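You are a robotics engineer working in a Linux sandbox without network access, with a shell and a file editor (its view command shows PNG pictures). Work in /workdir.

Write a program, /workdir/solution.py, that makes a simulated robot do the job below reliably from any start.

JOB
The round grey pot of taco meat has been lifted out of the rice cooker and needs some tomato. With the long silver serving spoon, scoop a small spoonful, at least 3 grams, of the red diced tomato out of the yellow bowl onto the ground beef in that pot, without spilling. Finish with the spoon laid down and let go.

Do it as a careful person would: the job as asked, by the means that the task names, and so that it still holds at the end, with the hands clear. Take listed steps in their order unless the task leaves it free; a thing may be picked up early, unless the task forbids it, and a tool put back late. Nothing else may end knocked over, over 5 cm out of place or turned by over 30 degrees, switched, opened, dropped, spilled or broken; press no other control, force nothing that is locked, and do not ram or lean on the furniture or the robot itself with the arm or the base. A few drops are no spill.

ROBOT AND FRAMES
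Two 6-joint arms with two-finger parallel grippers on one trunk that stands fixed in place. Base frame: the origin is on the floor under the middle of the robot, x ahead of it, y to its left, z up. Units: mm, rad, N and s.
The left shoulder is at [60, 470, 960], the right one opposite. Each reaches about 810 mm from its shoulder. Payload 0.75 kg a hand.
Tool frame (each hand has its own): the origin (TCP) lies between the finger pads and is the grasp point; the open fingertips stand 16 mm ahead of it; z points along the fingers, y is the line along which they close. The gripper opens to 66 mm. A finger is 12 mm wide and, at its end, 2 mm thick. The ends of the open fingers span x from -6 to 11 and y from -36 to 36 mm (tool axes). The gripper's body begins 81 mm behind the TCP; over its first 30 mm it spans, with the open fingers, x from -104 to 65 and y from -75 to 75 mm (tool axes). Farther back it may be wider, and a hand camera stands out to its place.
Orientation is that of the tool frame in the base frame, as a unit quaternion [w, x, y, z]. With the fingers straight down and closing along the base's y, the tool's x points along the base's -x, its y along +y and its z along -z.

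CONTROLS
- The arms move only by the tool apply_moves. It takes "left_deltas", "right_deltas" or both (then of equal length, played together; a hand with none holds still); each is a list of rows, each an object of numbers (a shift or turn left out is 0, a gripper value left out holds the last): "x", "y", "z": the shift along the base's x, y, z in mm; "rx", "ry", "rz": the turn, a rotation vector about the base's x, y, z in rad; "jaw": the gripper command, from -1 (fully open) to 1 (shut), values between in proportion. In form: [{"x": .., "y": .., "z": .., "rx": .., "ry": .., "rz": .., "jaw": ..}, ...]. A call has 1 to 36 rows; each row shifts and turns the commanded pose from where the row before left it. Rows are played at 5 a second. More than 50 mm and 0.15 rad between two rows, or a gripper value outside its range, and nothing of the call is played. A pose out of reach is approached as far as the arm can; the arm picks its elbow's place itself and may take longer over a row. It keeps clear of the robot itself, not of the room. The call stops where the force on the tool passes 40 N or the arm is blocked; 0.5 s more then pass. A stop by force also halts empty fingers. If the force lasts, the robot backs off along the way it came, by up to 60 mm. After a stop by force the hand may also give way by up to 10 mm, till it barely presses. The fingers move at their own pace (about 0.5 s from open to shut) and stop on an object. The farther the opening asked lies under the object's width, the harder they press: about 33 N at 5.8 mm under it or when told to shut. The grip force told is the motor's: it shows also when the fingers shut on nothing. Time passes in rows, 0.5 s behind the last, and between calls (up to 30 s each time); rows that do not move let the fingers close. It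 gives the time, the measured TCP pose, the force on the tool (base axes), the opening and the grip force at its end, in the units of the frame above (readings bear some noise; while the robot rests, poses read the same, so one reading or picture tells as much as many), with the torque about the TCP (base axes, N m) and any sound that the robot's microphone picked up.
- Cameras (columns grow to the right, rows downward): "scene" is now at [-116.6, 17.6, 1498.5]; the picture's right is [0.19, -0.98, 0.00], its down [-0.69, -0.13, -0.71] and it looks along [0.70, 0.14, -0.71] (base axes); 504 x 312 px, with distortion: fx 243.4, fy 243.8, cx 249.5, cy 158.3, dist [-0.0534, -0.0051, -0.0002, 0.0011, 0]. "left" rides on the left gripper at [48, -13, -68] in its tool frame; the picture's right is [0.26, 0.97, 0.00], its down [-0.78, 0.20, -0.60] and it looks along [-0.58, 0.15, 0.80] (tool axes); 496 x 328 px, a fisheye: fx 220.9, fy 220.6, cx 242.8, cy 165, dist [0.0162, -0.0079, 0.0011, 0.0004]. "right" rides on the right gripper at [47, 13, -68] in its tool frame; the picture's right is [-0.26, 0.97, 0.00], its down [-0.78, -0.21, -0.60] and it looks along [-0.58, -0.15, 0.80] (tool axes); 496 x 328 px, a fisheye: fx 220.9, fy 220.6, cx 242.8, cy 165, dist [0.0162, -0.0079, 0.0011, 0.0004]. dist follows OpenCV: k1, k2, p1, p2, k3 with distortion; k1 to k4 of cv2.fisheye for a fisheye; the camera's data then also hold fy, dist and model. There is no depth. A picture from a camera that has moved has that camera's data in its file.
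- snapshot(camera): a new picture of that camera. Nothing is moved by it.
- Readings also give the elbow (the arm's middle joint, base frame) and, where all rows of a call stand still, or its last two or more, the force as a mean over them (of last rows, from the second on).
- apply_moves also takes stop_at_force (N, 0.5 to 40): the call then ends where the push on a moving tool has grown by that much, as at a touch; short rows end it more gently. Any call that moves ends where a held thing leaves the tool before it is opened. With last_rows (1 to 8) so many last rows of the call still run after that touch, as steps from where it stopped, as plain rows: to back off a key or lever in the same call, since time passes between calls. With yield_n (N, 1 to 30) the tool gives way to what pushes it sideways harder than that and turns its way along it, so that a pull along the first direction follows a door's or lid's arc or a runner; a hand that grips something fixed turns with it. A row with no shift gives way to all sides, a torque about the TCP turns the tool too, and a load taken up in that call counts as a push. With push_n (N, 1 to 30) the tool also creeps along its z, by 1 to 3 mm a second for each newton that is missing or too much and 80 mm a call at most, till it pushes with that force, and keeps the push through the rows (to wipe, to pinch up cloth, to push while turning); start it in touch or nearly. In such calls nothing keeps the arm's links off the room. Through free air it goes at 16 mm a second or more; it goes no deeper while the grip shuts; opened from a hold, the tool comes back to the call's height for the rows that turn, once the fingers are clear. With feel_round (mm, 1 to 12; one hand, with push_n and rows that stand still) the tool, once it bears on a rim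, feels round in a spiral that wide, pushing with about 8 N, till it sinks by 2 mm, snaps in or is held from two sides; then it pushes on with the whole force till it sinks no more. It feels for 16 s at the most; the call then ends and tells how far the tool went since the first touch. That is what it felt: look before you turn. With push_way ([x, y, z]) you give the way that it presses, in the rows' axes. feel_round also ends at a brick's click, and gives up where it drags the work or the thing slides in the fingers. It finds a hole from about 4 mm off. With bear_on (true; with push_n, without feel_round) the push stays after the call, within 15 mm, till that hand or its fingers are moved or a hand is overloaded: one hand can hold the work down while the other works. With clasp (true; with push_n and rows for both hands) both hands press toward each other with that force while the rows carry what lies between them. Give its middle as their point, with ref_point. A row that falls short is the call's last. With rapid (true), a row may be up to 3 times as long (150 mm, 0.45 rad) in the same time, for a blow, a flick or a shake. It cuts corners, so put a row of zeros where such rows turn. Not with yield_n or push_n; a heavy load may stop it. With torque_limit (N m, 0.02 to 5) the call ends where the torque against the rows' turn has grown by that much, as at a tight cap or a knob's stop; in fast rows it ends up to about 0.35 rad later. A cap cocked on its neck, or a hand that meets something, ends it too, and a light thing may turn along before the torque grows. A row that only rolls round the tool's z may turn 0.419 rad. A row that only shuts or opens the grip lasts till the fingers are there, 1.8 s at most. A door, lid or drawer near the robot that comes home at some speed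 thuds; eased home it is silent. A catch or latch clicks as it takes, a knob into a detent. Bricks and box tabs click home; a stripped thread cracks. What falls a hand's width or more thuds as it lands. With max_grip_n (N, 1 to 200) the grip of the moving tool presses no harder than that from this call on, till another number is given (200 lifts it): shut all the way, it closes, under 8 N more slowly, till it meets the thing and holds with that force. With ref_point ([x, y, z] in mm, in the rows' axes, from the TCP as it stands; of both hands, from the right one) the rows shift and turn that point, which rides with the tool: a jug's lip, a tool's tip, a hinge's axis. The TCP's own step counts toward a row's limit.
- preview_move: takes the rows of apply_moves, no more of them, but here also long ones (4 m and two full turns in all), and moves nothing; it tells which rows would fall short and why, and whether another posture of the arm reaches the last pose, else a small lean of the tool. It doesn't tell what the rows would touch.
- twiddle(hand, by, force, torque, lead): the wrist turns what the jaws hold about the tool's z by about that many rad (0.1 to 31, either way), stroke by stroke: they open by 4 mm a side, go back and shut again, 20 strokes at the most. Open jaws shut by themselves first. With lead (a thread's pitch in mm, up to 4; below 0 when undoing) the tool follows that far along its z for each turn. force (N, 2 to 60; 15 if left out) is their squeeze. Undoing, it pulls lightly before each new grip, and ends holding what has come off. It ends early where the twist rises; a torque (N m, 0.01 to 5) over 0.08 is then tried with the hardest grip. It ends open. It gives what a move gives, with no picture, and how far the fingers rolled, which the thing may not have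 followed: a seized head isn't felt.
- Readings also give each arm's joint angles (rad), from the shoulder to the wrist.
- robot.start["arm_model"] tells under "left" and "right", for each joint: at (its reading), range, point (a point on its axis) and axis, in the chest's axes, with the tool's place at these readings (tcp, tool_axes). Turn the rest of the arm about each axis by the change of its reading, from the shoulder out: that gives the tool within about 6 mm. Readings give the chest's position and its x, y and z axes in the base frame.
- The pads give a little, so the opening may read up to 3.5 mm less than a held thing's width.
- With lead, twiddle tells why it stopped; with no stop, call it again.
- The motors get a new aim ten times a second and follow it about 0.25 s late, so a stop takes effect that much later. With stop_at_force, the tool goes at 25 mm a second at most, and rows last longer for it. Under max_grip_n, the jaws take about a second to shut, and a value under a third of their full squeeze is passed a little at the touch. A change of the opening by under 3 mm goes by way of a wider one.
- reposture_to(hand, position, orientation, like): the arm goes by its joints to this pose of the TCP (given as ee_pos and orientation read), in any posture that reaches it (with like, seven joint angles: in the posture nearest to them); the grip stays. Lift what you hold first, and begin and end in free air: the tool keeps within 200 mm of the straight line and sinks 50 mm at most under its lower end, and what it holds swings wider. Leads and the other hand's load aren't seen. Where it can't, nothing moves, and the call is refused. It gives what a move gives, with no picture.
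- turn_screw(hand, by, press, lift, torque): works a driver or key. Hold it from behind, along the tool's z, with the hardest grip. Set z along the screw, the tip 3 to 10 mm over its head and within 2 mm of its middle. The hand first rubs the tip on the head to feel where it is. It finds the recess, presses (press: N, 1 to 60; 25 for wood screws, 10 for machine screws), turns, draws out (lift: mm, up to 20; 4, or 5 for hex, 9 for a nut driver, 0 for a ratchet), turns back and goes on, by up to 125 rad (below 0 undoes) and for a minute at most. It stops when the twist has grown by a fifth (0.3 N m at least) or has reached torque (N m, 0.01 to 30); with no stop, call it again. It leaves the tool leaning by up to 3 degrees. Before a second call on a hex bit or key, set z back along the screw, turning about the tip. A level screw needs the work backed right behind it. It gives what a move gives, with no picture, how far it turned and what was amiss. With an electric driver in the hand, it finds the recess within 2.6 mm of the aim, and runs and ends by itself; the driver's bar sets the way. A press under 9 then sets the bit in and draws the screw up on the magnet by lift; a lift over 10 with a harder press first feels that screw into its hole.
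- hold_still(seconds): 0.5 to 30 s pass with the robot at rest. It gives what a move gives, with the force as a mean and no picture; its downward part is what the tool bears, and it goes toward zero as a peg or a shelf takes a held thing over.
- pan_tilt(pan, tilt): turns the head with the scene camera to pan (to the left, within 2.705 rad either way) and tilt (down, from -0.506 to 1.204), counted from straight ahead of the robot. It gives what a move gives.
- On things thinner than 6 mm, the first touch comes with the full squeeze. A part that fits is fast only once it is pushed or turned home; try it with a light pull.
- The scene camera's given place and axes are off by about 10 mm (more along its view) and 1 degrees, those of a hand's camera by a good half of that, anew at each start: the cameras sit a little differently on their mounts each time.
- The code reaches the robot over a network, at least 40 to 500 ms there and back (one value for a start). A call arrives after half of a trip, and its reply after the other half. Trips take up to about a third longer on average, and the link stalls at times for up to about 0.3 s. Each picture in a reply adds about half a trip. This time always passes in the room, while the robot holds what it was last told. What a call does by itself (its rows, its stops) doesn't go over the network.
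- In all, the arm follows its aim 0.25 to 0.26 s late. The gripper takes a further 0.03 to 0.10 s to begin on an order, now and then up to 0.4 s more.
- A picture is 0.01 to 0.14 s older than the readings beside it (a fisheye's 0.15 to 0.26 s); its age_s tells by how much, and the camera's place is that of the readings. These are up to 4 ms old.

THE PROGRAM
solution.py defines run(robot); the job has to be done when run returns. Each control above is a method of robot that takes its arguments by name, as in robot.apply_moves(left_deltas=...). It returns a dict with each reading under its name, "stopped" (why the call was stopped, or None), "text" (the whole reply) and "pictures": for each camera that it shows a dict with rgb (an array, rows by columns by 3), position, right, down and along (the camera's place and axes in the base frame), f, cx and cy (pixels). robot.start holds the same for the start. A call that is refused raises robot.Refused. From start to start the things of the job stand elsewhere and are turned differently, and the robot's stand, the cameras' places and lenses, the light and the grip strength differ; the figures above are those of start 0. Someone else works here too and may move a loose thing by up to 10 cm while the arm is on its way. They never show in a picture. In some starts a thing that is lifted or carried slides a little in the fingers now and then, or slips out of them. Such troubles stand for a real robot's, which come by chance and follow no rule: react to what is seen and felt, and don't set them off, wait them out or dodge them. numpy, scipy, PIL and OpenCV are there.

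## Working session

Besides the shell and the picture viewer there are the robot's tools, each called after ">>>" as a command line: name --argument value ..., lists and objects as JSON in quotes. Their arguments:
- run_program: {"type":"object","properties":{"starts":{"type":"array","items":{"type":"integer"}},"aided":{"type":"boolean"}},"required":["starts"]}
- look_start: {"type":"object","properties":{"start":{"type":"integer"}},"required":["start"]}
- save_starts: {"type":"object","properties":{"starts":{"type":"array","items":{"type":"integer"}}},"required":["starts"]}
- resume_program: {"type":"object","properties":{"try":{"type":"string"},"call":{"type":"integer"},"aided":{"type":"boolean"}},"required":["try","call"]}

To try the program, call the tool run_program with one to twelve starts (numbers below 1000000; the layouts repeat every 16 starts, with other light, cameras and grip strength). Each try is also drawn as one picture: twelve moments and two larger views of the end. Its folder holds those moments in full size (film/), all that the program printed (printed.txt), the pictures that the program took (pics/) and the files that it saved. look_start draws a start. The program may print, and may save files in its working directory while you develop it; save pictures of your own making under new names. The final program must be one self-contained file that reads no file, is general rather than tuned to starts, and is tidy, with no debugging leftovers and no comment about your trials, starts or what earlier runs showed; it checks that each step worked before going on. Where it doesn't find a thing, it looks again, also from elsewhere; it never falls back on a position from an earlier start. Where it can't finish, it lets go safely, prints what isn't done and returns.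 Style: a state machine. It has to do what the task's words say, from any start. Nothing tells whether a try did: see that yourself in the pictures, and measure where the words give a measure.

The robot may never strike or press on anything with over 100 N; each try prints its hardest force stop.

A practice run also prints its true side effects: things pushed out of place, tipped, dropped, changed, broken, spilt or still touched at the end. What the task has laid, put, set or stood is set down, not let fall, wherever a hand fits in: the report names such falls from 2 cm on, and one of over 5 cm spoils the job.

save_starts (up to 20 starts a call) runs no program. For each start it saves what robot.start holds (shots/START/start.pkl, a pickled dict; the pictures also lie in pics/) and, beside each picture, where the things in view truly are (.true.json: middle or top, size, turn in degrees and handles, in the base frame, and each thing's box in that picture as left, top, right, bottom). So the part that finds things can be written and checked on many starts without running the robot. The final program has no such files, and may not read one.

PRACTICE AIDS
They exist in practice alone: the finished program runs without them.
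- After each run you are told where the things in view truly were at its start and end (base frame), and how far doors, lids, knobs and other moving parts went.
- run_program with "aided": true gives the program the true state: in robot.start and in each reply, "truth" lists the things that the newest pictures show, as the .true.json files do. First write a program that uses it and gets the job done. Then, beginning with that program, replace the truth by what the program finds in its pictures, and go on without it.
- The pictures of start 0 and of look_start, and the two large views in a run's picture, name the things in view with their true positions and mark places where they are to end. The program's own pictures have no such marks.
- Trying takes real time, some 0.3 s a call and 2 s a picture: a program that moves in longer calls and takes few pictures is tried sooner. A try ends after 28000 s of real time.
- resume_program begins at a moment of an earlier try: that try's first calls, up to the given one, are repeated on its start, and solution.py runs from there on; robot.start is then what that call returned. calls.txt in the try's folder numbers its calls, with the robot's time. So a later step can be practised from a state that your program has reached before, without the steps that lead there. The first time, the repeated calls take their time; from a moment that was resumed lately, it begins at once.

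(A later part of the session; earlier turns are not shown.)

```bash
cd /workdir && sed -n 420,760p solution.py
```

```text
    for heading in range(-180, 180, 3):
        cos, sin = np.cos(np.radians(heading)), np.sin(np.radians(heading))
        along, across = u * cos + v * sin + NECK, v * cos - u * sin
        beyond = np.abs(across) - np.interp(along, SPOON_X, SPOON_HALF_WIDTH)
        handle, head = (along > 45) & (along < NECK - 5), (along > NECK + 5) & (along < SPOON_LENGTH - 10)
        flanks = [mean_over(foreign, handle & (beyond > 5) & (beyond < 17) & (across * side > 0)) for side in (-1, 1)]
        handle_fit = mean_over(silver, handle & (beyond < 0)) - np.maximum(*flanks)
        head_fit = mean_over(foreign, head & (beyond < 0)) - mean_over(foreign, head & (beyond > 6) & (beyond < 16))
        place, score = best_cell(np.sqrt(np.clip(handle_fit, 0, 1) * np.clip(head_fit, 0, 1)))
        if score > top:
            found, top = np.r_[place, heading, 0, 0], score
    return found


def spoon_contrast(views, pose, length=np.inf):
    """How clearly the edge of a spoon with this pose, or a length of its handle, stands out against the counter."""
    inner, outer = (carry(pose, spoon_outline(gap)[spoon_outline()[:, 0] < length]) for gap in (-2.0, 2.0))
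    return np.mean([view.sample(view.not_counter, inner) - view.sample(view.not_counter, outer) for view in views])


def fit_spoon(views, guess):
    """How the spoon lies near guess, and how clearly its edge stands out.  Its tilt takes several views."""
    def score(place):
        return spoon_contrast(views, lying(*place)) - 0.006 * min(abs(place[4]), 3)

    if len(views) == 1:
        fits = [climb(score, guess, [4, 4, 2, 0, 0])]
    else:
        fits = [climb(score, [*guess[:3], *tilt], [4, 4, 2, 4, 2])
                for tilt in ((0, 0), (-14, 0), (14, 0), (0, -7), (0, -13))]
    best, clarity = max(fits, key=lambda fit: fit[1])
    over_counter = np.interp(best[4], [-13, -1], [0.5, 1])  # it sags where its handle is past the counter's edge
    return best, clarity / over_counter


def spot_spoon_in_bowl(views, bowl):
    """The pose of a spoon whose neck rests on the bowl's rim, found by its handle, or None."""
    rim = shift(*bowl, COUNTER_Z + BOWL_HEIGHT)
    rests = np.array([rim @ attitude(side) @ shift(-BOWL_RADIUS) for side in range(-60, 150, 5)])
    slants = np.array([attitude(*slant) for slant in product(range(-45, 46, 3), range(-21, 22, 3))])
    handles = (rests[:, None] @ slants).reshape(-1, 4, 4)
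    lines = [[(-back, aside, 0, 1) for back in range(15, 140, 10)] for aside in (0, -14, 14)]
    points = np.einsum("nij,lkj->lnki", handles[:, :3], lines)
    ridges = 0.0
    for view in views:
        middle, left, right = view.sample(view.not_counter, points)
        ridges += np.clip(middle - np.maximum(left, right), 0, 1).mean(axis=1)

    def pose(six):
        return handles[ridges.argmax()] @ shift(-65) @ attitude(0, 8) @ nudge(six) @ shift(-110, 0, -11)

    best = climb(lambda six: spoon_contrast(views, pose(six), 150), np.zeros(6), [4, 3, 3, 0, 2, 2])[0]
    return pose(best) if ridges.max() / len(views) > 0.45 else None


def tomato_area(view, centre, radius):
    """How many square mm of tomato, measured across the line of sight, show on a level disc round this point."""
    grid = Grid(centre, radius, 1.0)
    disc = np.hypot(grid.x - centre[0], grid.y - centre[1]) <= radius
    sight = view.pose[:3, 3] - centre
    return view.sample(view.tomato, grid.at(centre[2])[disc]).sum() * sight[2] / np.linalg.norm(sight)


# ---------------------------------------------------------------------------------------- moving

class Arm:
    """Moves one hand along true poses, leading each joint by the play that its friction causes.

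    Where a move is given hold, its waypoints are those of a frame in which the hand has the pose hold.
    """
    PLAY = np.array([0.003, 0.019, 0.007, 0.005, 0.005, 0.003])
    WRIST_BEND = 0.22
    FULL_OPENING = 66.0
    BODY = [(x, y * side, z) for x, y in ((-104, 30), (-35, 75), (35, 75), (65, 35)) for side in (-1, 1)
            for z in (-81, -111)]
    BARE = np.eye(4)

    def __init__(self, robot, side):
        self.robot, self.side = robot, side
        self.kinematics = Kinematics(robot.start, side)
        self.read(robot.start)
        self.model = Calibration(self.kinematics, self.kinematics.pose(self.q), View(robot.start["pictures"][side]))
        self.goal_q, self.sense = self.q, np.zeros(6)
        self.keep_off = []  # upright cylinders: centre, radius, height

    def read(self, reply):
        w, x, y, z = reply[self.side + "_orientation"]
        pose = shift(*reply[self.side + "_ee_pos"]) @ turn(Rotation.from_quat([x, y, z, w]).as_rotvec())
        angles = np.array(reply[self.side + "_joint angles"])[self.kinematics.moving]
        self.q = self.kinematics.solve(pose, angles, limited=False)
        self.opening = reply[self.side + "_opening"]

    @property
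    def pose(self):
        return self.model.tool_pose(self.q)

    def bearing(self, place):
        return heading_of(place[:2] - self.kinematics.shoulder[:2])

    def plan(self, waypoints, step=35, turn_step=7, hold=BARE, start=None):
        """Joint angles along the waypoints, or None if the way is blocked, too far or straightens the wrist."""
        q = self.q if start is None else start
        pose, path = self.model.tool_pose(q) @ np.linalg.inv(hold), []
        least_bend = min(self.WRIST_BEND, q[4] - 0.03)
        least_room = min(5, self._room(pose @ hold) - 1)
        for waypoint in waypoints:
            for pose in between(pose, waypoint, step, turn_step):
                q = self.model.joints_for(pose @ hold, q)
                if q is None or q[4] < least_bend or self._room(pose @ hold) < least_room:
                    return None
                path.append(q)
        return path

    def follow(self, waypoints, step=35, turn_step=7, hold=BARE, touching=False):
        """Goes along the waypoints.  While touching something, the arm is left to lag instead of pushed on."""
        last = self.goal_q if touching else self.q
        path = self.plan(waypoints, step, turn_step, hold, last)
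        if path is None:
            raise Trouble(f"the {self.side} arm has no way there")
        aim, rows = self.kinematics.pose(last + self.PLAY * self.sense), []
        for q in path:
            turning = (np.abs(q - last) > 0.004) | ((q - last) * self.sense > 0)
            self.sense, last = np.where(turning, np.sign(q - last), self.sense), np.where(turning, q, last)
            for pose in between(aim, self.kinematics.pose(q + self.PLAY * self.sense), 48, 8):
                rows.append(dict(zip(("x", "y", "z", "rx", "ry", "rz"), np.ravel(difference(pose, aim)).tolist())))
                aim = pose
        self.goal_q = path[-1]
        for first in range(0, len(rows), 36):
            self._play(rows[first:first + 36])

    def settle(self, goal, tolerance, hold=BARE):
        """Creeps up to a goal close by until it is reached within the tolerance; tells whether it is."""
        for _ in range(4):
            self.follow([goal], 4, 2, hold)
            if np.linalg.norm(difference(goal, self.pose @ np.linalg.inv(hold))[0]) < tolerance:
                return True
        return False

    def rise_to(self, z):
        """Goes straight up to this height, or as far toward it as the arm reaches."""
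        for way in np.arange(z - self.pose[2, 3], 5, -20):
            if self.plan([shift(z=way) @ self.pose], 12):
                return self.follow([shift(z=way) @ self.pose], 12)

    def lower(self, depth):
        """Goes straight down by this much, or until something is touched."""
        self.read(self.robot.apply_moves(**{self.side + "_deltas": [{"z": -depth / 36}] * 36}, stop_at_force=15))
        self.goal_q, self.sense = self.q, np.zeros(6)

    def open_to(self, opening):
        self._play([{"jaw": 1 - 2 * opening / self.FULL_OPENING}, {}, {}])

    def rest(self):
        self.read(self.robot.hold_still(seconds=0.5))

    def look(self):
        self.rest()
        return self.view(self.side)

    def view(self, camera):
        picture = self.robot.snapshot(camera=camera)["pictures"][camera]
        view = View(picture, self.q if camera == self.side else None)
        view.pose = self.model.camera_pose(view)
        return view

    def _room(self, pose):
        """How far the gripper stays from the things to keep off."""
        body = carry(pose, self.BODY + [(0, side * (self.opening / 2 + 3), 16) for side in (-1, 1)])
        return min((np.maximum(np.linalg.norm(body[:, :2] - centre, axis=1) - radius,
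                               body[:, 2] - COUNTER_Z - height).min()
                    for centre, radius, height in self.keep_off), default=np.inf)

    def _play(self, rows):
        reply = self.robot.apply_moves(**{self.side + "_deltas": rows})
        self.read(reply)
        if reply["stopped"] or "out of reach" in reply["text"]:
            self.goal_q, self.sense = self.q, np.zeros(6)
            raise Trouble(f"the {self.side} arm stopped: {reply['stopped'] or 'out of reach'}")


# ---------------------------------------------------------------------------------------- the job

TRAVEL_Z = 1150.0
EASY_ELBOW = 0.85
HEAD_AIMS = [(-0.15, 0.75), (-0.45, 0.8), (0.15, 0.65), (-0.2, 1.0)]
LOOKOUTS = [(330, -300), (280, -130), (400, -130)]
POT_VIEWS = [(20, 90), (40, 80), (60, 70), (90, 60), (130, 50), (180, 45)]  # how far back, the fingers' dip

GRIP = shift(130, 0, 18.5) @ hand_attitude(0, 32)  # the hand's pose on the spoon
WIDE_OPENING = 30.0
HANDLE_SLOPE, HANDLE_TAPER = 0.18, 0.07
CRUMB_GRAMS, LEAST_GRAMS = 0.7, 3.0
GRAM_ON_SPOON, GRAM_ON_BEEF = 90.0, 200.0  # the square mm that a gram of the dice shows: heaped, and lying singly

# Ways of the spoon's leading edge: how far past the vessel's middle, how high over the counter, how far tipped.
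HOVER = [(20, 150, 5)]
DIP = [(0, 90, 15), (-5, 62, 45), (-25, 45, 85)]
ENTRY = [(-32, 26, 85)]
STROKE = [(-24, 8, 82), (-8, 6, 68), (8, 6, 55), (22, 6, 45), (32, 8, 36), (40, 13, 28), (44, 22, 20), (44, 30, 15)]
RAISE = [(33, 44, 10), (22, 64, 6), (15, 105, -4)]
LEVEL = [(15, 170, -24), (15, 172, -12)]
OVER_POT = [(10, 175, -10)]
POUR = [(0, 150, 10), (-10, 124, 35), (-12, 114, 70), (-15, 112, 110), (-15, 140, 110)]
LEAVE_POT = [(0, 170, 40), (10, 180, 0)]


class Tipping:
    """Tips the spoon over a point of its edge, sideways to the arm, where the wrist has room to turn.

    skew is the angle between the spoon's length and the way it is tipped; short draws it toward the arm.
    """

    def __init__(self, centre, bearing, skew, short=0.0):
        self.frame = shift(*centre, COUNTER_Z) @ attitude(bearing) @ shift(2 - short) @ attitude(87)
        angle = np.arctan(28.5 / 46 * np.tan(np.radians(skew)))
        self.edge = attitude(-skew) @ shift(-222 - 46 * np.cos(angle), -28.5 * np.sin(angle), -17)

    def poses(self, way):
        return [self.frame @ shift(ahead, 0, height) @ attitude(0, tipped) for ahead, height, tipped in way]


def viewpoint(place, heading, back, z, dip):
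    """A pose of the hand that stands back from a place and points toward it."""
    return shift(*place[:2], z) @ attitude(heading) @ shift(-back) @ hand_attitude(0, dip)


class Job:
    """Each state does one step, checks it and gives the next state."""
    MOST_VISITS = 10

    def __init__(self, robot):
        self.robot = robot
        self.arm, self.idle_arm = Arm(robot, "right"), Arm(robot, "left")
        self.head_aim = None
        self.sightings = {}
        self.spoon = self.home = self.bowl = self.bowl_bias = self.pot = None
        self.first_grip = self.tipping = None
        self.loaded = self.poured = self.served = self.dropped = False
        self.first_opening = self.spoonful = 0.0
        self.visits = Counter()

    def run(self):
        state = self.clear_view
        while state:
            self.visits[state] += 1
            state = self.attempt(state if self.visits[state] <= self.MOST_VISITS else self.give_up)

    def attempt(self, state):
        try:
            return state()
        except (Trouble, self.robot.Refused) as trouble:
            print(f"{state.__name__}: {trouble}")
            return self.recover

    # ------------------------------------------------------------------ states

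    def clear_view(self):
        self.park(self.idle_arm)
        self.park(self.arm)
        return self.retrieve if self.dropped else self.find

    def find(self):
        self.sightings = {spot: self.search(spot) for spot in (spot_pot, spot_bowl, spot_spoon)}
        self.pot, self.bowl, self.spoon = (place for _, place in self.sightings.values())
        self.mind_vessels()
        return self.survey

    def survey(self):
        """Looks at spoon and bowl from several sides, which calibrates the arm and fixes where they are."""
        arm = self.arm
        middle, heading = carry(lying(*self.spoon), [SPOON_LENGTH / 2, 0, 0]), self.spoon[2]
        bearing = arm.bearing(self.bowl)
        first = list(dict.fromkeys(view for view, _ in self.sightings.values())) + [arm.look()]
        across = self.look_from(viewpoint(middle, 75, 90, 1075, 72))
        of_both = self.look_from(viewpoint(self.bowl, bearing + 20, 100, 1100, 70),
                                 viewpoint(self.bowl, bearing - 10, 110, 1075, 75),
                                 viewpoint(middle, heading - 25, 100, 1075, 70),
                                 viewpoint(middle, heading, 30, 1070, 100))
        close = self.look_from(viewpoint(middle, heading, 35, 990, 98))
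        if not of_both or not arm.model.fit(first + across + of_both + close, middle):
            raise Trouble("the pictures of the counter don't agree")

        pot_view, bowl_view, _ = (view for view, _ in self.sightings.values())
        pot, bowl, spoon = places = [spot(view) for spot, (view, _) in self.sightings.items()]
        if any(place is None for place in places):
            raise Trouble("a thing was lost from view")
        self.pot = fit_pot([pot_view], pot)[0]
        bowl = fit_bowl([bowl_view], bowl)[0]
        self.bowl, bowl_clarity = fit_bowl(of_both, bowl)
        self.bowl_bias = self.bowl - bowl
        self.spoon, spoon_clarity = fit_spoon(across + of_both + close, spoon)
        self.mind_vessels()
        if spoon_clarity < 0.22 or bowl_clarity < 0.1 or np.linalg.norm(self.bowl_bias) > 10:
            raise Trouble("spoon or bowl is not where it was first seen")
        return self.grasp

    def grasp(self):
        """Pinches the handle by its edges, near the spoon's balance point."""
        arm, spoon = self.arm, lying(*self.spoon)
        arm.open_to(WIDE_OPENING)
        goal = self.choose_grasp(spoon)
        arm.follow([shift(z=45) @ goal @ attitude(0, 25)])
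        self.confirm_spoon(slack=10)
        arm.follow([shift(z=16) @ goal], 10, 3)
        arm.settle(shift(z=12) @ goal, 2.5)
        self.confirm_spoon()
        if not self.visits[self.lift]:
            self.home = self.spoon[:3] + [7 * max(0, -self.spoon[4]), 0, 0]  # farther in if it sags over the edge
        return self.lift if self.pinch(spoon, goal) else self.grasp

    def lift(self):
        """Draws the spoon up, clear of the vessels' rims."""
        clear = self.way_clear(lying(*self.spoon), 21) @ self.arm.pose
        self.arm.follow([shift(z=10) @ clear, shift(z=135) @ clear], 8)
        self.check_grip()
        self.swing()
        self.check_grip()
        return self.lay_down if self.served else self.approach_bowl

    def approach_bowl(self):
        self.hover_over_bowl()
        self.check_grip()
        self.find_pot_again()
        return self.approach_bowl if self.find_bowl_again() else self.scoop

    def scoop(self):
        """Enters steeply at one wall, sweeps along the floor and comes up level at the other."""
        self.move_spoon(DIP, 15, 4)
        self.check_grip()
        self.loaded = True
        self.arm.settle(*self.tipping.poses(ENTRY), 2.5, self.tipping.edge @ self.grip)
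        self.move_spoon(STROKE, 4, 2, touching=True)
        self.move_spoon(RAISE)
        self.move_spoon(LEVEL)
        self.spoonful = self.load()
        return self.carry_to_pot if self.spoonful > CRUMB_GRAMS else self.approach_bowl

    def carry_to_pot(self):
        self.find_pot_again()
        self.tipping = self.choose_tipping(self.pot, [(65, 0), (70, 0), (75, 0), (80, 20), (80, 40)],
                                           OVER_POT + POUR + LEAVE_POT)
```

```bash
cd /workdir && sed -n 760,1075p solution.py
```

```text
                                           OVER_POT + POUR + LEAVE_POT)
        hold = self.tipping.edge @ self.grip
        over_pot, = self.tipping.poses(OVER_POT)
        way = difference(self.arm.pose @ np.linalg.inv(hold), over_pot)[0]
        self.arm.follow([shift(*way[:2]) @ over_pot], 7, 3, hold)
        self.move_spoon(OVER_POT)
        return self.carry_to_pot if self.find_pot_again() else self.pour

    def pour(self):
        for _ in range(2):
            self.move_spoon(POUR)
            self.loaded, self.spoonful, self.poured = False, 0.0, True
            self.move_spoon(LEAVE_POT, 15, 6)
            if self.load() < CRUMB_GRAMS:
                break
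        return self.lay_down

    def lay_down(self):
        self.swing()
        arm, goal = self.arm, self.choose_rest()
        arm.follow([shift(z=150) @ goal, shift(z=60) @ goal], 20, 5)
        self.check_hold()
        arm.follow([shift(z=16) @ goal], 10, 3)
        arm.settle(shift(z=11) @ goal, 3.0)
        arm.follow([shift(z=1) @ goal], 3)
        if not self.spoon_is_down:
            raise Trouble("the spoon did not come down to the counter")
        self.release()
        return self.inspect if self.poured else self.clear_view

    def inspect(self):
        """Measures the tomato on the beef from above and sees that the spoon lies on the counter."""
        self.park(self.arm)
        self.find_pot_again()
        views = [self.arm.view("scene")]
        poses = (viewpoint(self.pot, self.arm.bearing(self.pot), back, 1120, dip) for back, dip in POT_VIEWS)
        views += self.look_from(*[pose for pose in poses if self.arm.plan([pose])][:1])
        grams = max(self.on_beef(view) for view in views)
        self.served = grams >= LEAST_GRAMS
        self.park(self.arm)
        if not self.served:
            print("inspect: there is too little tomato on the beef")
            return self.clear_view
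        if self.dropped or spot_spoon(self.arm.view("scene")) is None:
            print("inspect: the spoon has yet to be laid down")
            return self.clear_view
        print(f"Done: {grams:.1f} g of tomato or more is on the beef, and the spoon lies on the counter.")

    def recover(self):
        """Gets clear after a step went wrong and picks the step to go on with."""
        self.arm.rest()
        if not self.holding or self.spoon_is_down:
            self.release()
            return self.inspect if self.poured else self.clear_view
        self.arm.rise_to(self.arm.pose[2, 3] + POT_HEIGHT + 15 - self.spoon_clearance)
        if self.spoonful > CRUMB_GRAMS and self.visits[self.carry_to_pot] < 3:
            return self.carry_to_pot
        return self.tip_back if self.loaded else self.lay_down

    def tip_back(self):
        """Empties the spoon into the bowl."""
        self.find_bowl_again()
        self.hover_over_bowl()
        self.move_spoon(DIP + DIP[::-1] + HOVER)
        self.loaded, self.spoonful = False, 0.0
        return self.lay_down

    def retrieve(self):
        """Looks whether the spoon has fallen into the bowl, and if so lifts it out."""
        arm, bearing = self.arm, self.arm.bearing(self.bowl)
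        views = [arm.view("scene")]
        views += self.look_from(*(viewpoint(self.bowl, bearing + side, 170, 1110, 72) for side in (35, -25, 5)))
        if (spoon := spot_spoon_in_bowl(views, self.bowl)) is None:
            self.park(arm)
            return self.find
        entry, goal, spoon = self.choose_retrieval(spoon)
        arm.follow([shift(z=60) @ entry])
        arm.follow([shift(z=5) @ entry], 8)
        if not self.pinch(spoon, goal):
            raise Trouble("the fingers did not get round the handle")
        arm.rise_to(goal[2, 3] + 125)
        self.check_pinch()
        self.loaded = self.load() > CRUMB_GRAMS
        return self.tip_back if self.loaded else self.lay_down

    def give_up(self):
        """Puts the spoon down as safely as it can, takes the hand away and tells what is left undone."""
        self.attempt(self.recover)
        if self.loaded:
            self.attempt(self.tip_back)
        for step in (self.lay_down, self.set_down_here):
            if self.holding:
                self.attempt(step)
        self.attempt(self.clear_view)
        if not self.served:
            print("Not done: a spoonful of tomato is not seen on the beef.")
        if self.served or self.dropped:
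            print("Not done: the spoon is not seen laid down on the counter.")

    # ------------------------------------------------------------------ looking

    def search(self, spot):
        """Looks for a thing with the head aimed in several ways, then with the hand; gives view and place."""
        for aim in HEAD_AIMS:
            if aim != self.head_aim:
                self.robot.pan_tilt(pan=aim[0], tilt=aim[1])
                self.head_aim = aim
                self.arm.rest()
            view = self.arm.view("scene")
            if (place := spot(view)) is not None:
                return view, place
        for lookout in [] if self.holding else LOOKOUTS:
            for view in self.look_from(viewpoint(lookout, 20, 0, TRAVEL_Z, 90)):
                if (place := spot(view)) is not None:
                    return view, place
        raise Trouble(f"the {spot.__name__.split('_')[1]} is not to be seen")

    def look_from(self, *poses):
        views = []
        for pose in poses:
            if self.arm.plan([pose]):
                self.arm.follow([pose])
                views.append(self.arm.look())
        return views

    def confirm_spoon(self, slack=np.inf):
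        """Makes sure that the spoon still lies under the hand, within slack along its length."""
        place, clarity = fit_spoon([self.arm.look()], self.spoon)
        along, aside, _ = (np.linalg.inv(lying(*self.spoon)) @ lying(*place) @ GRIP - GRIP)[:3, 3]
        if clarity < 0.15 or abs(aside) > 5 or abs(along) > slack:
            raise Trouble("the spoon has been moved")

    def find_bowl_again(self):
        """Tells whether the bowl has been moved."""
        view, place = self.search(spot_bowl)
        place = fit_bowl([view], place)[0] + self.bowl_bias
        moved = np.linalg.norm(place - self.bowl) > 3
        if moved:
            self.bowl = place
            self.mind_vessels()
        return moved

    def find_pot_again(self):
        """Tells whether the pot has been moved."""
        view, place = self.search(spot_pot)
        place = fit_pot([view], place)[0]
        moved = np.linalg.norm(place - self.pot) > 10
        if moved:
            self.pot = place
            self.mind_vessels()
        return moved

    def load(self):
        """Roughly how many grams of tomato lie on the spoon."""
        head = carry(self.arm.pose @ np.linalg.inv(self.grip), [HEAD_MIDDLE + 4, 0, 14])
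        return tomato_area(self.arm.view("scene"), head, 50) / GRAM_ON_SPOON

    def on_beef(self, view):
        """How many grams of tomato, at the least, lie in the pot."""
        return tomato_area(view, [*self.pot, COUNTER_Z + BEEF_HEIGHT + 5], POT_RADIUS - 8) / GRAM_ON_BEEF

    # ------------------------------------------------------------------ handling

    @property
    def holding(self):
        return self.first_grip is not None and self.arm.opening > 1.0

    @property
    def grip(self):
        """The hand's pose on the spoon.  As the handle tapers, the opening tells how far it has slid out."""
        narrowed = self.first_opening - self.arm.opening - 0.2
        slid = narrowed / HANDLE_TAPER if 0 < narrowed < 1.5 else 0.0
        return shift(slid, 0, 0.4 * slid) @ self.first_grip

    @property
    def spoon_clearance(self):
        """How far the lowest part of the held spoon is over the counter."""
        underside = [(0, 0, 0), (HEAD_MIDDLE, 0, 0), (SPOON_LENGTH, 0, SPOON_Z[-1])]
        return carry(self.arm.pose @ np.linalg.inv(self.grip), underside)[:, 2].min() - COUNTER_Z

    @property
    def spoon_is_down(self):
        return self.arm.pose[2, 3] < COUNTER_Z + self.grip[2, 3] + 10

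    def check_hold(self):
        if not self.holding:
            raise Trouble("the spoon has slipped out of the fingers")

    def check_pinch(self):
        if not 5 < self.arm.opening < 14:
            raise Trouble("the spoon is not held by the edges of its handle")

    def check_grip(self):
        """Asks for a new grip, up to a few times, where the spoon has slid or had to be taken awkwardly."""
        self.check_pinch()
        way, spin = difference(self.grip, GRIP)
        if self.visits[self.lift] < 4 and (abs(way[0]) > 9 or way[2] > 5 or np.degrees(abs(spin[1])) > 7):
            raise Trouble("the spoon sits badly in the fingers")

    def mind_vessels(self):
        self.arm.keep_off = [(self.bowl, BOWL_RADIUS, BOWL_HEIGHT), (self.pot, POT_RADIUS, POT_HEIGHT)]

    def park(self, arm):
        arm.rise_to(TRAVEL_Z - 50)
        aside = shift(300, 400 if arm.side == "left" else -400, TRAVEL_Z) @ hand_attitude(0, 90)
        half_unrolled = arm.model.tool_pose(arm.q * [1, 1, 1, 1, 1, 0.5])
        arm.follow([aside] if arm.plan([aside]) else [half_unrolled, aside])

    def pinch(self, spoon, goal):
        """Shuts the fingers on the handle, provided that they get to the goal; tells whether they did."""
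        arm = self.arm
        arm.follow([shift(z=5) @ goal], 4)
        arm.settle(goal, 2.0)
        along, aside, above = difference(arm.pose, goal)[0] @ spoon[:3, :3]
        if abs(along) > 5 or abs(aside) > 4 or abs(above) > 2.5:
            return False
        # The fingers centre the handle, and the spoon's head sags a little.
        self.first_grip = shift(y=-aside) @ np.linalg.inv(spoon) @ arm.pose @ attitude(0, -2)
        arm.open_to(0)
        self.first_opening = arm.opening
        self.check_pinch()
        return True

    def choose_grasp(self, spoon):
        """The hand's pose for taking the spoon; it is steeper than usual where the wrist needs that."""
        goal = spoon @ GRIP
        along = np.arange(80.0, 160)
        handle = carry(spoon, np.c_[along, 0 * along, np.interp(along, SPOON_X, SPOON_Z)])
        overhang = along[handle[:, 2] < COUNTER_Z + 1].max(initial=0)
        if overhang > GRIP[0, 3] - 8:  # the fingers only find room beyond the counter's edge
            back = max(0, GRIP[0, 3] + 26 - overhang)
            goal = spoon @ shift(-back, 0, -back * HANDLE_SLOPE) @ GRIP
        else:
            goal[2, 3] = max(goal[2, 3], COUNTER_Z + 17.5 + abs(goal[2, 1]) * WIDE_OPENING / 2)
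        for steeper in (0, 6, 12, 20, 30):
            pose = shift(z=steeper / 8) @ goal @ attitude(0, steeper)
            if self.arm.plan([shift(z=45) @ pose @ attitude(0, 25), pose, shift(z=135) @ pose]):
                return pose
        raise Trouble("the spoon is out of reach")

    def choose_retrieval(self, spoon):
        """The hand's poses for meeting the handle and for pinching it, and the spoon's pose by then.

        In between, the open fingers draw the handle round the bowl as far as it takes to bring it within reach.
        """
        for drawn, steeper in product((0, 10, 20, 30), (0, 8, 16)):
            within_reach = shift(*self.bowl) @ attitude(-drawn) @ shift(*-self.bowl) @ spoon
            goal = within_reach @ GRIP @ attitude(0, steeper)
            entry = shift(*difference(spoon @ GRIP, goal)[0]) @ goal
            if self.arm.plan([shift(z=60) @ entry, entry, goal, shift(z=135) @ goal]):
                return entry, goal, within_reach
        raise Trouble("the spoon is out of reach")

    def choose_rest(self):
        """The hand's pose for laying the spoon down, close to where it lay."""
        for heading in (self.home[2], 0, -15, -30):
            spoon = lying(*self.home[:2], heading)
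            goal = self.way_clear(spoon, 120) @ spoon @ self.grip @ attitude(0, 3)
            if self.arm.plan([shift(z=150) @ goal, goal, goal @ np.linalg.inv(self.grip) @ GRIP @ attitude(0, -5)]):
                return goal
        raise Trouble("no place for the spoon is within reach")

    def choose_tipping(self, centre, options, way):
        """The first of the options (skew, short) that leaves reach to spare on this way, or else the best."""
        def elbow_bend(tipping):
            path = self.arm.plan(tipping.poses(way), hold=tipping.edge @ self.grip)
            return min(EASY_ELBOW, *(q[2] for q in path)) if path else 0.0

        best = max((Tipping(centre, self.arm.bearing(centre), *option) for option in options), key=elbow_bend)
        if not elbow_bend(best):
            raise Trouble("the spoon can't be brought there")
        return best

    def hover_over_bowl(self):
        self.tipping = self.choose_tipping(self.bowl, [(skew, 0) for skew in (30, 34, 40, 50, 60)],
                                           HOVER + DIP + ENTRY + STROKE + RAISE + LEVEL)
        self.move_spoon(HOVER, *((7, 3) if self.loaded else (20, 5)))

    def move_spoon(self, way, step=7, turn_step=3, touching=False):
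        self.arm.follow(self.tipping.poses(way), step, turn_step, self.tipping.edge @ self.grip, touching)
        self.check_hold()

    def swing(self):
        """A pose from which the spoon can be turned either way without the wrist going straight."""
        shoulder = self.arm.kinematics.shoulder
        self.arm.follow([viewpoint(shoulder, self.arm.bearing(self.bowl), -470, 1115, 45)], 20, 5)

    def way_clear(self, spoon, aside):
        """A short shift that leaves room between spoon and vessels, sideways rather than to the counter's edge."""
        def room(way):
            return min(np.linalg.norm(outline + way - centre, axis=1).min() - radius
                       for centre, radius, _ in self.arm.keep_off)

        outline = carry(spoon, spoon_outline())[:, :2]
        ways = sorted(product(range(-24, 1, 3), range(-aside, aside + 1, 3)), key=lambda way: abs(way[1]) - 2 * way[0])
        return shift(*max(ways, key=lambda way: min(room(way), 15)))

    def set_down_here(self):
        clear = self.way_clear(self.arm.pose @ np.linalg.inv(self.grip), 120) @ self.arm.pose
        if self.arm.plan([clear]):
            self.arm.follow([clear], 10)
        self.arm.lower(self.spoon_clearance)
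        self.release()

    def release(self):
        if self.first_grip is not None:
            self.dropped = not self.holding
        self.first_grip, self.loaded, self.spoonful = None, False, 0.0
        self.arm.open_to(WIDE_OPENING)
        self.arm.rise_to(COUNTER_Z + 120)


def run(robot):
    Job(robot).run()
```

```bash
cd /workdir && md5sum solution.py
```

```text
5e5c61292e20aae732c749ef32f465ca  solution.py
```

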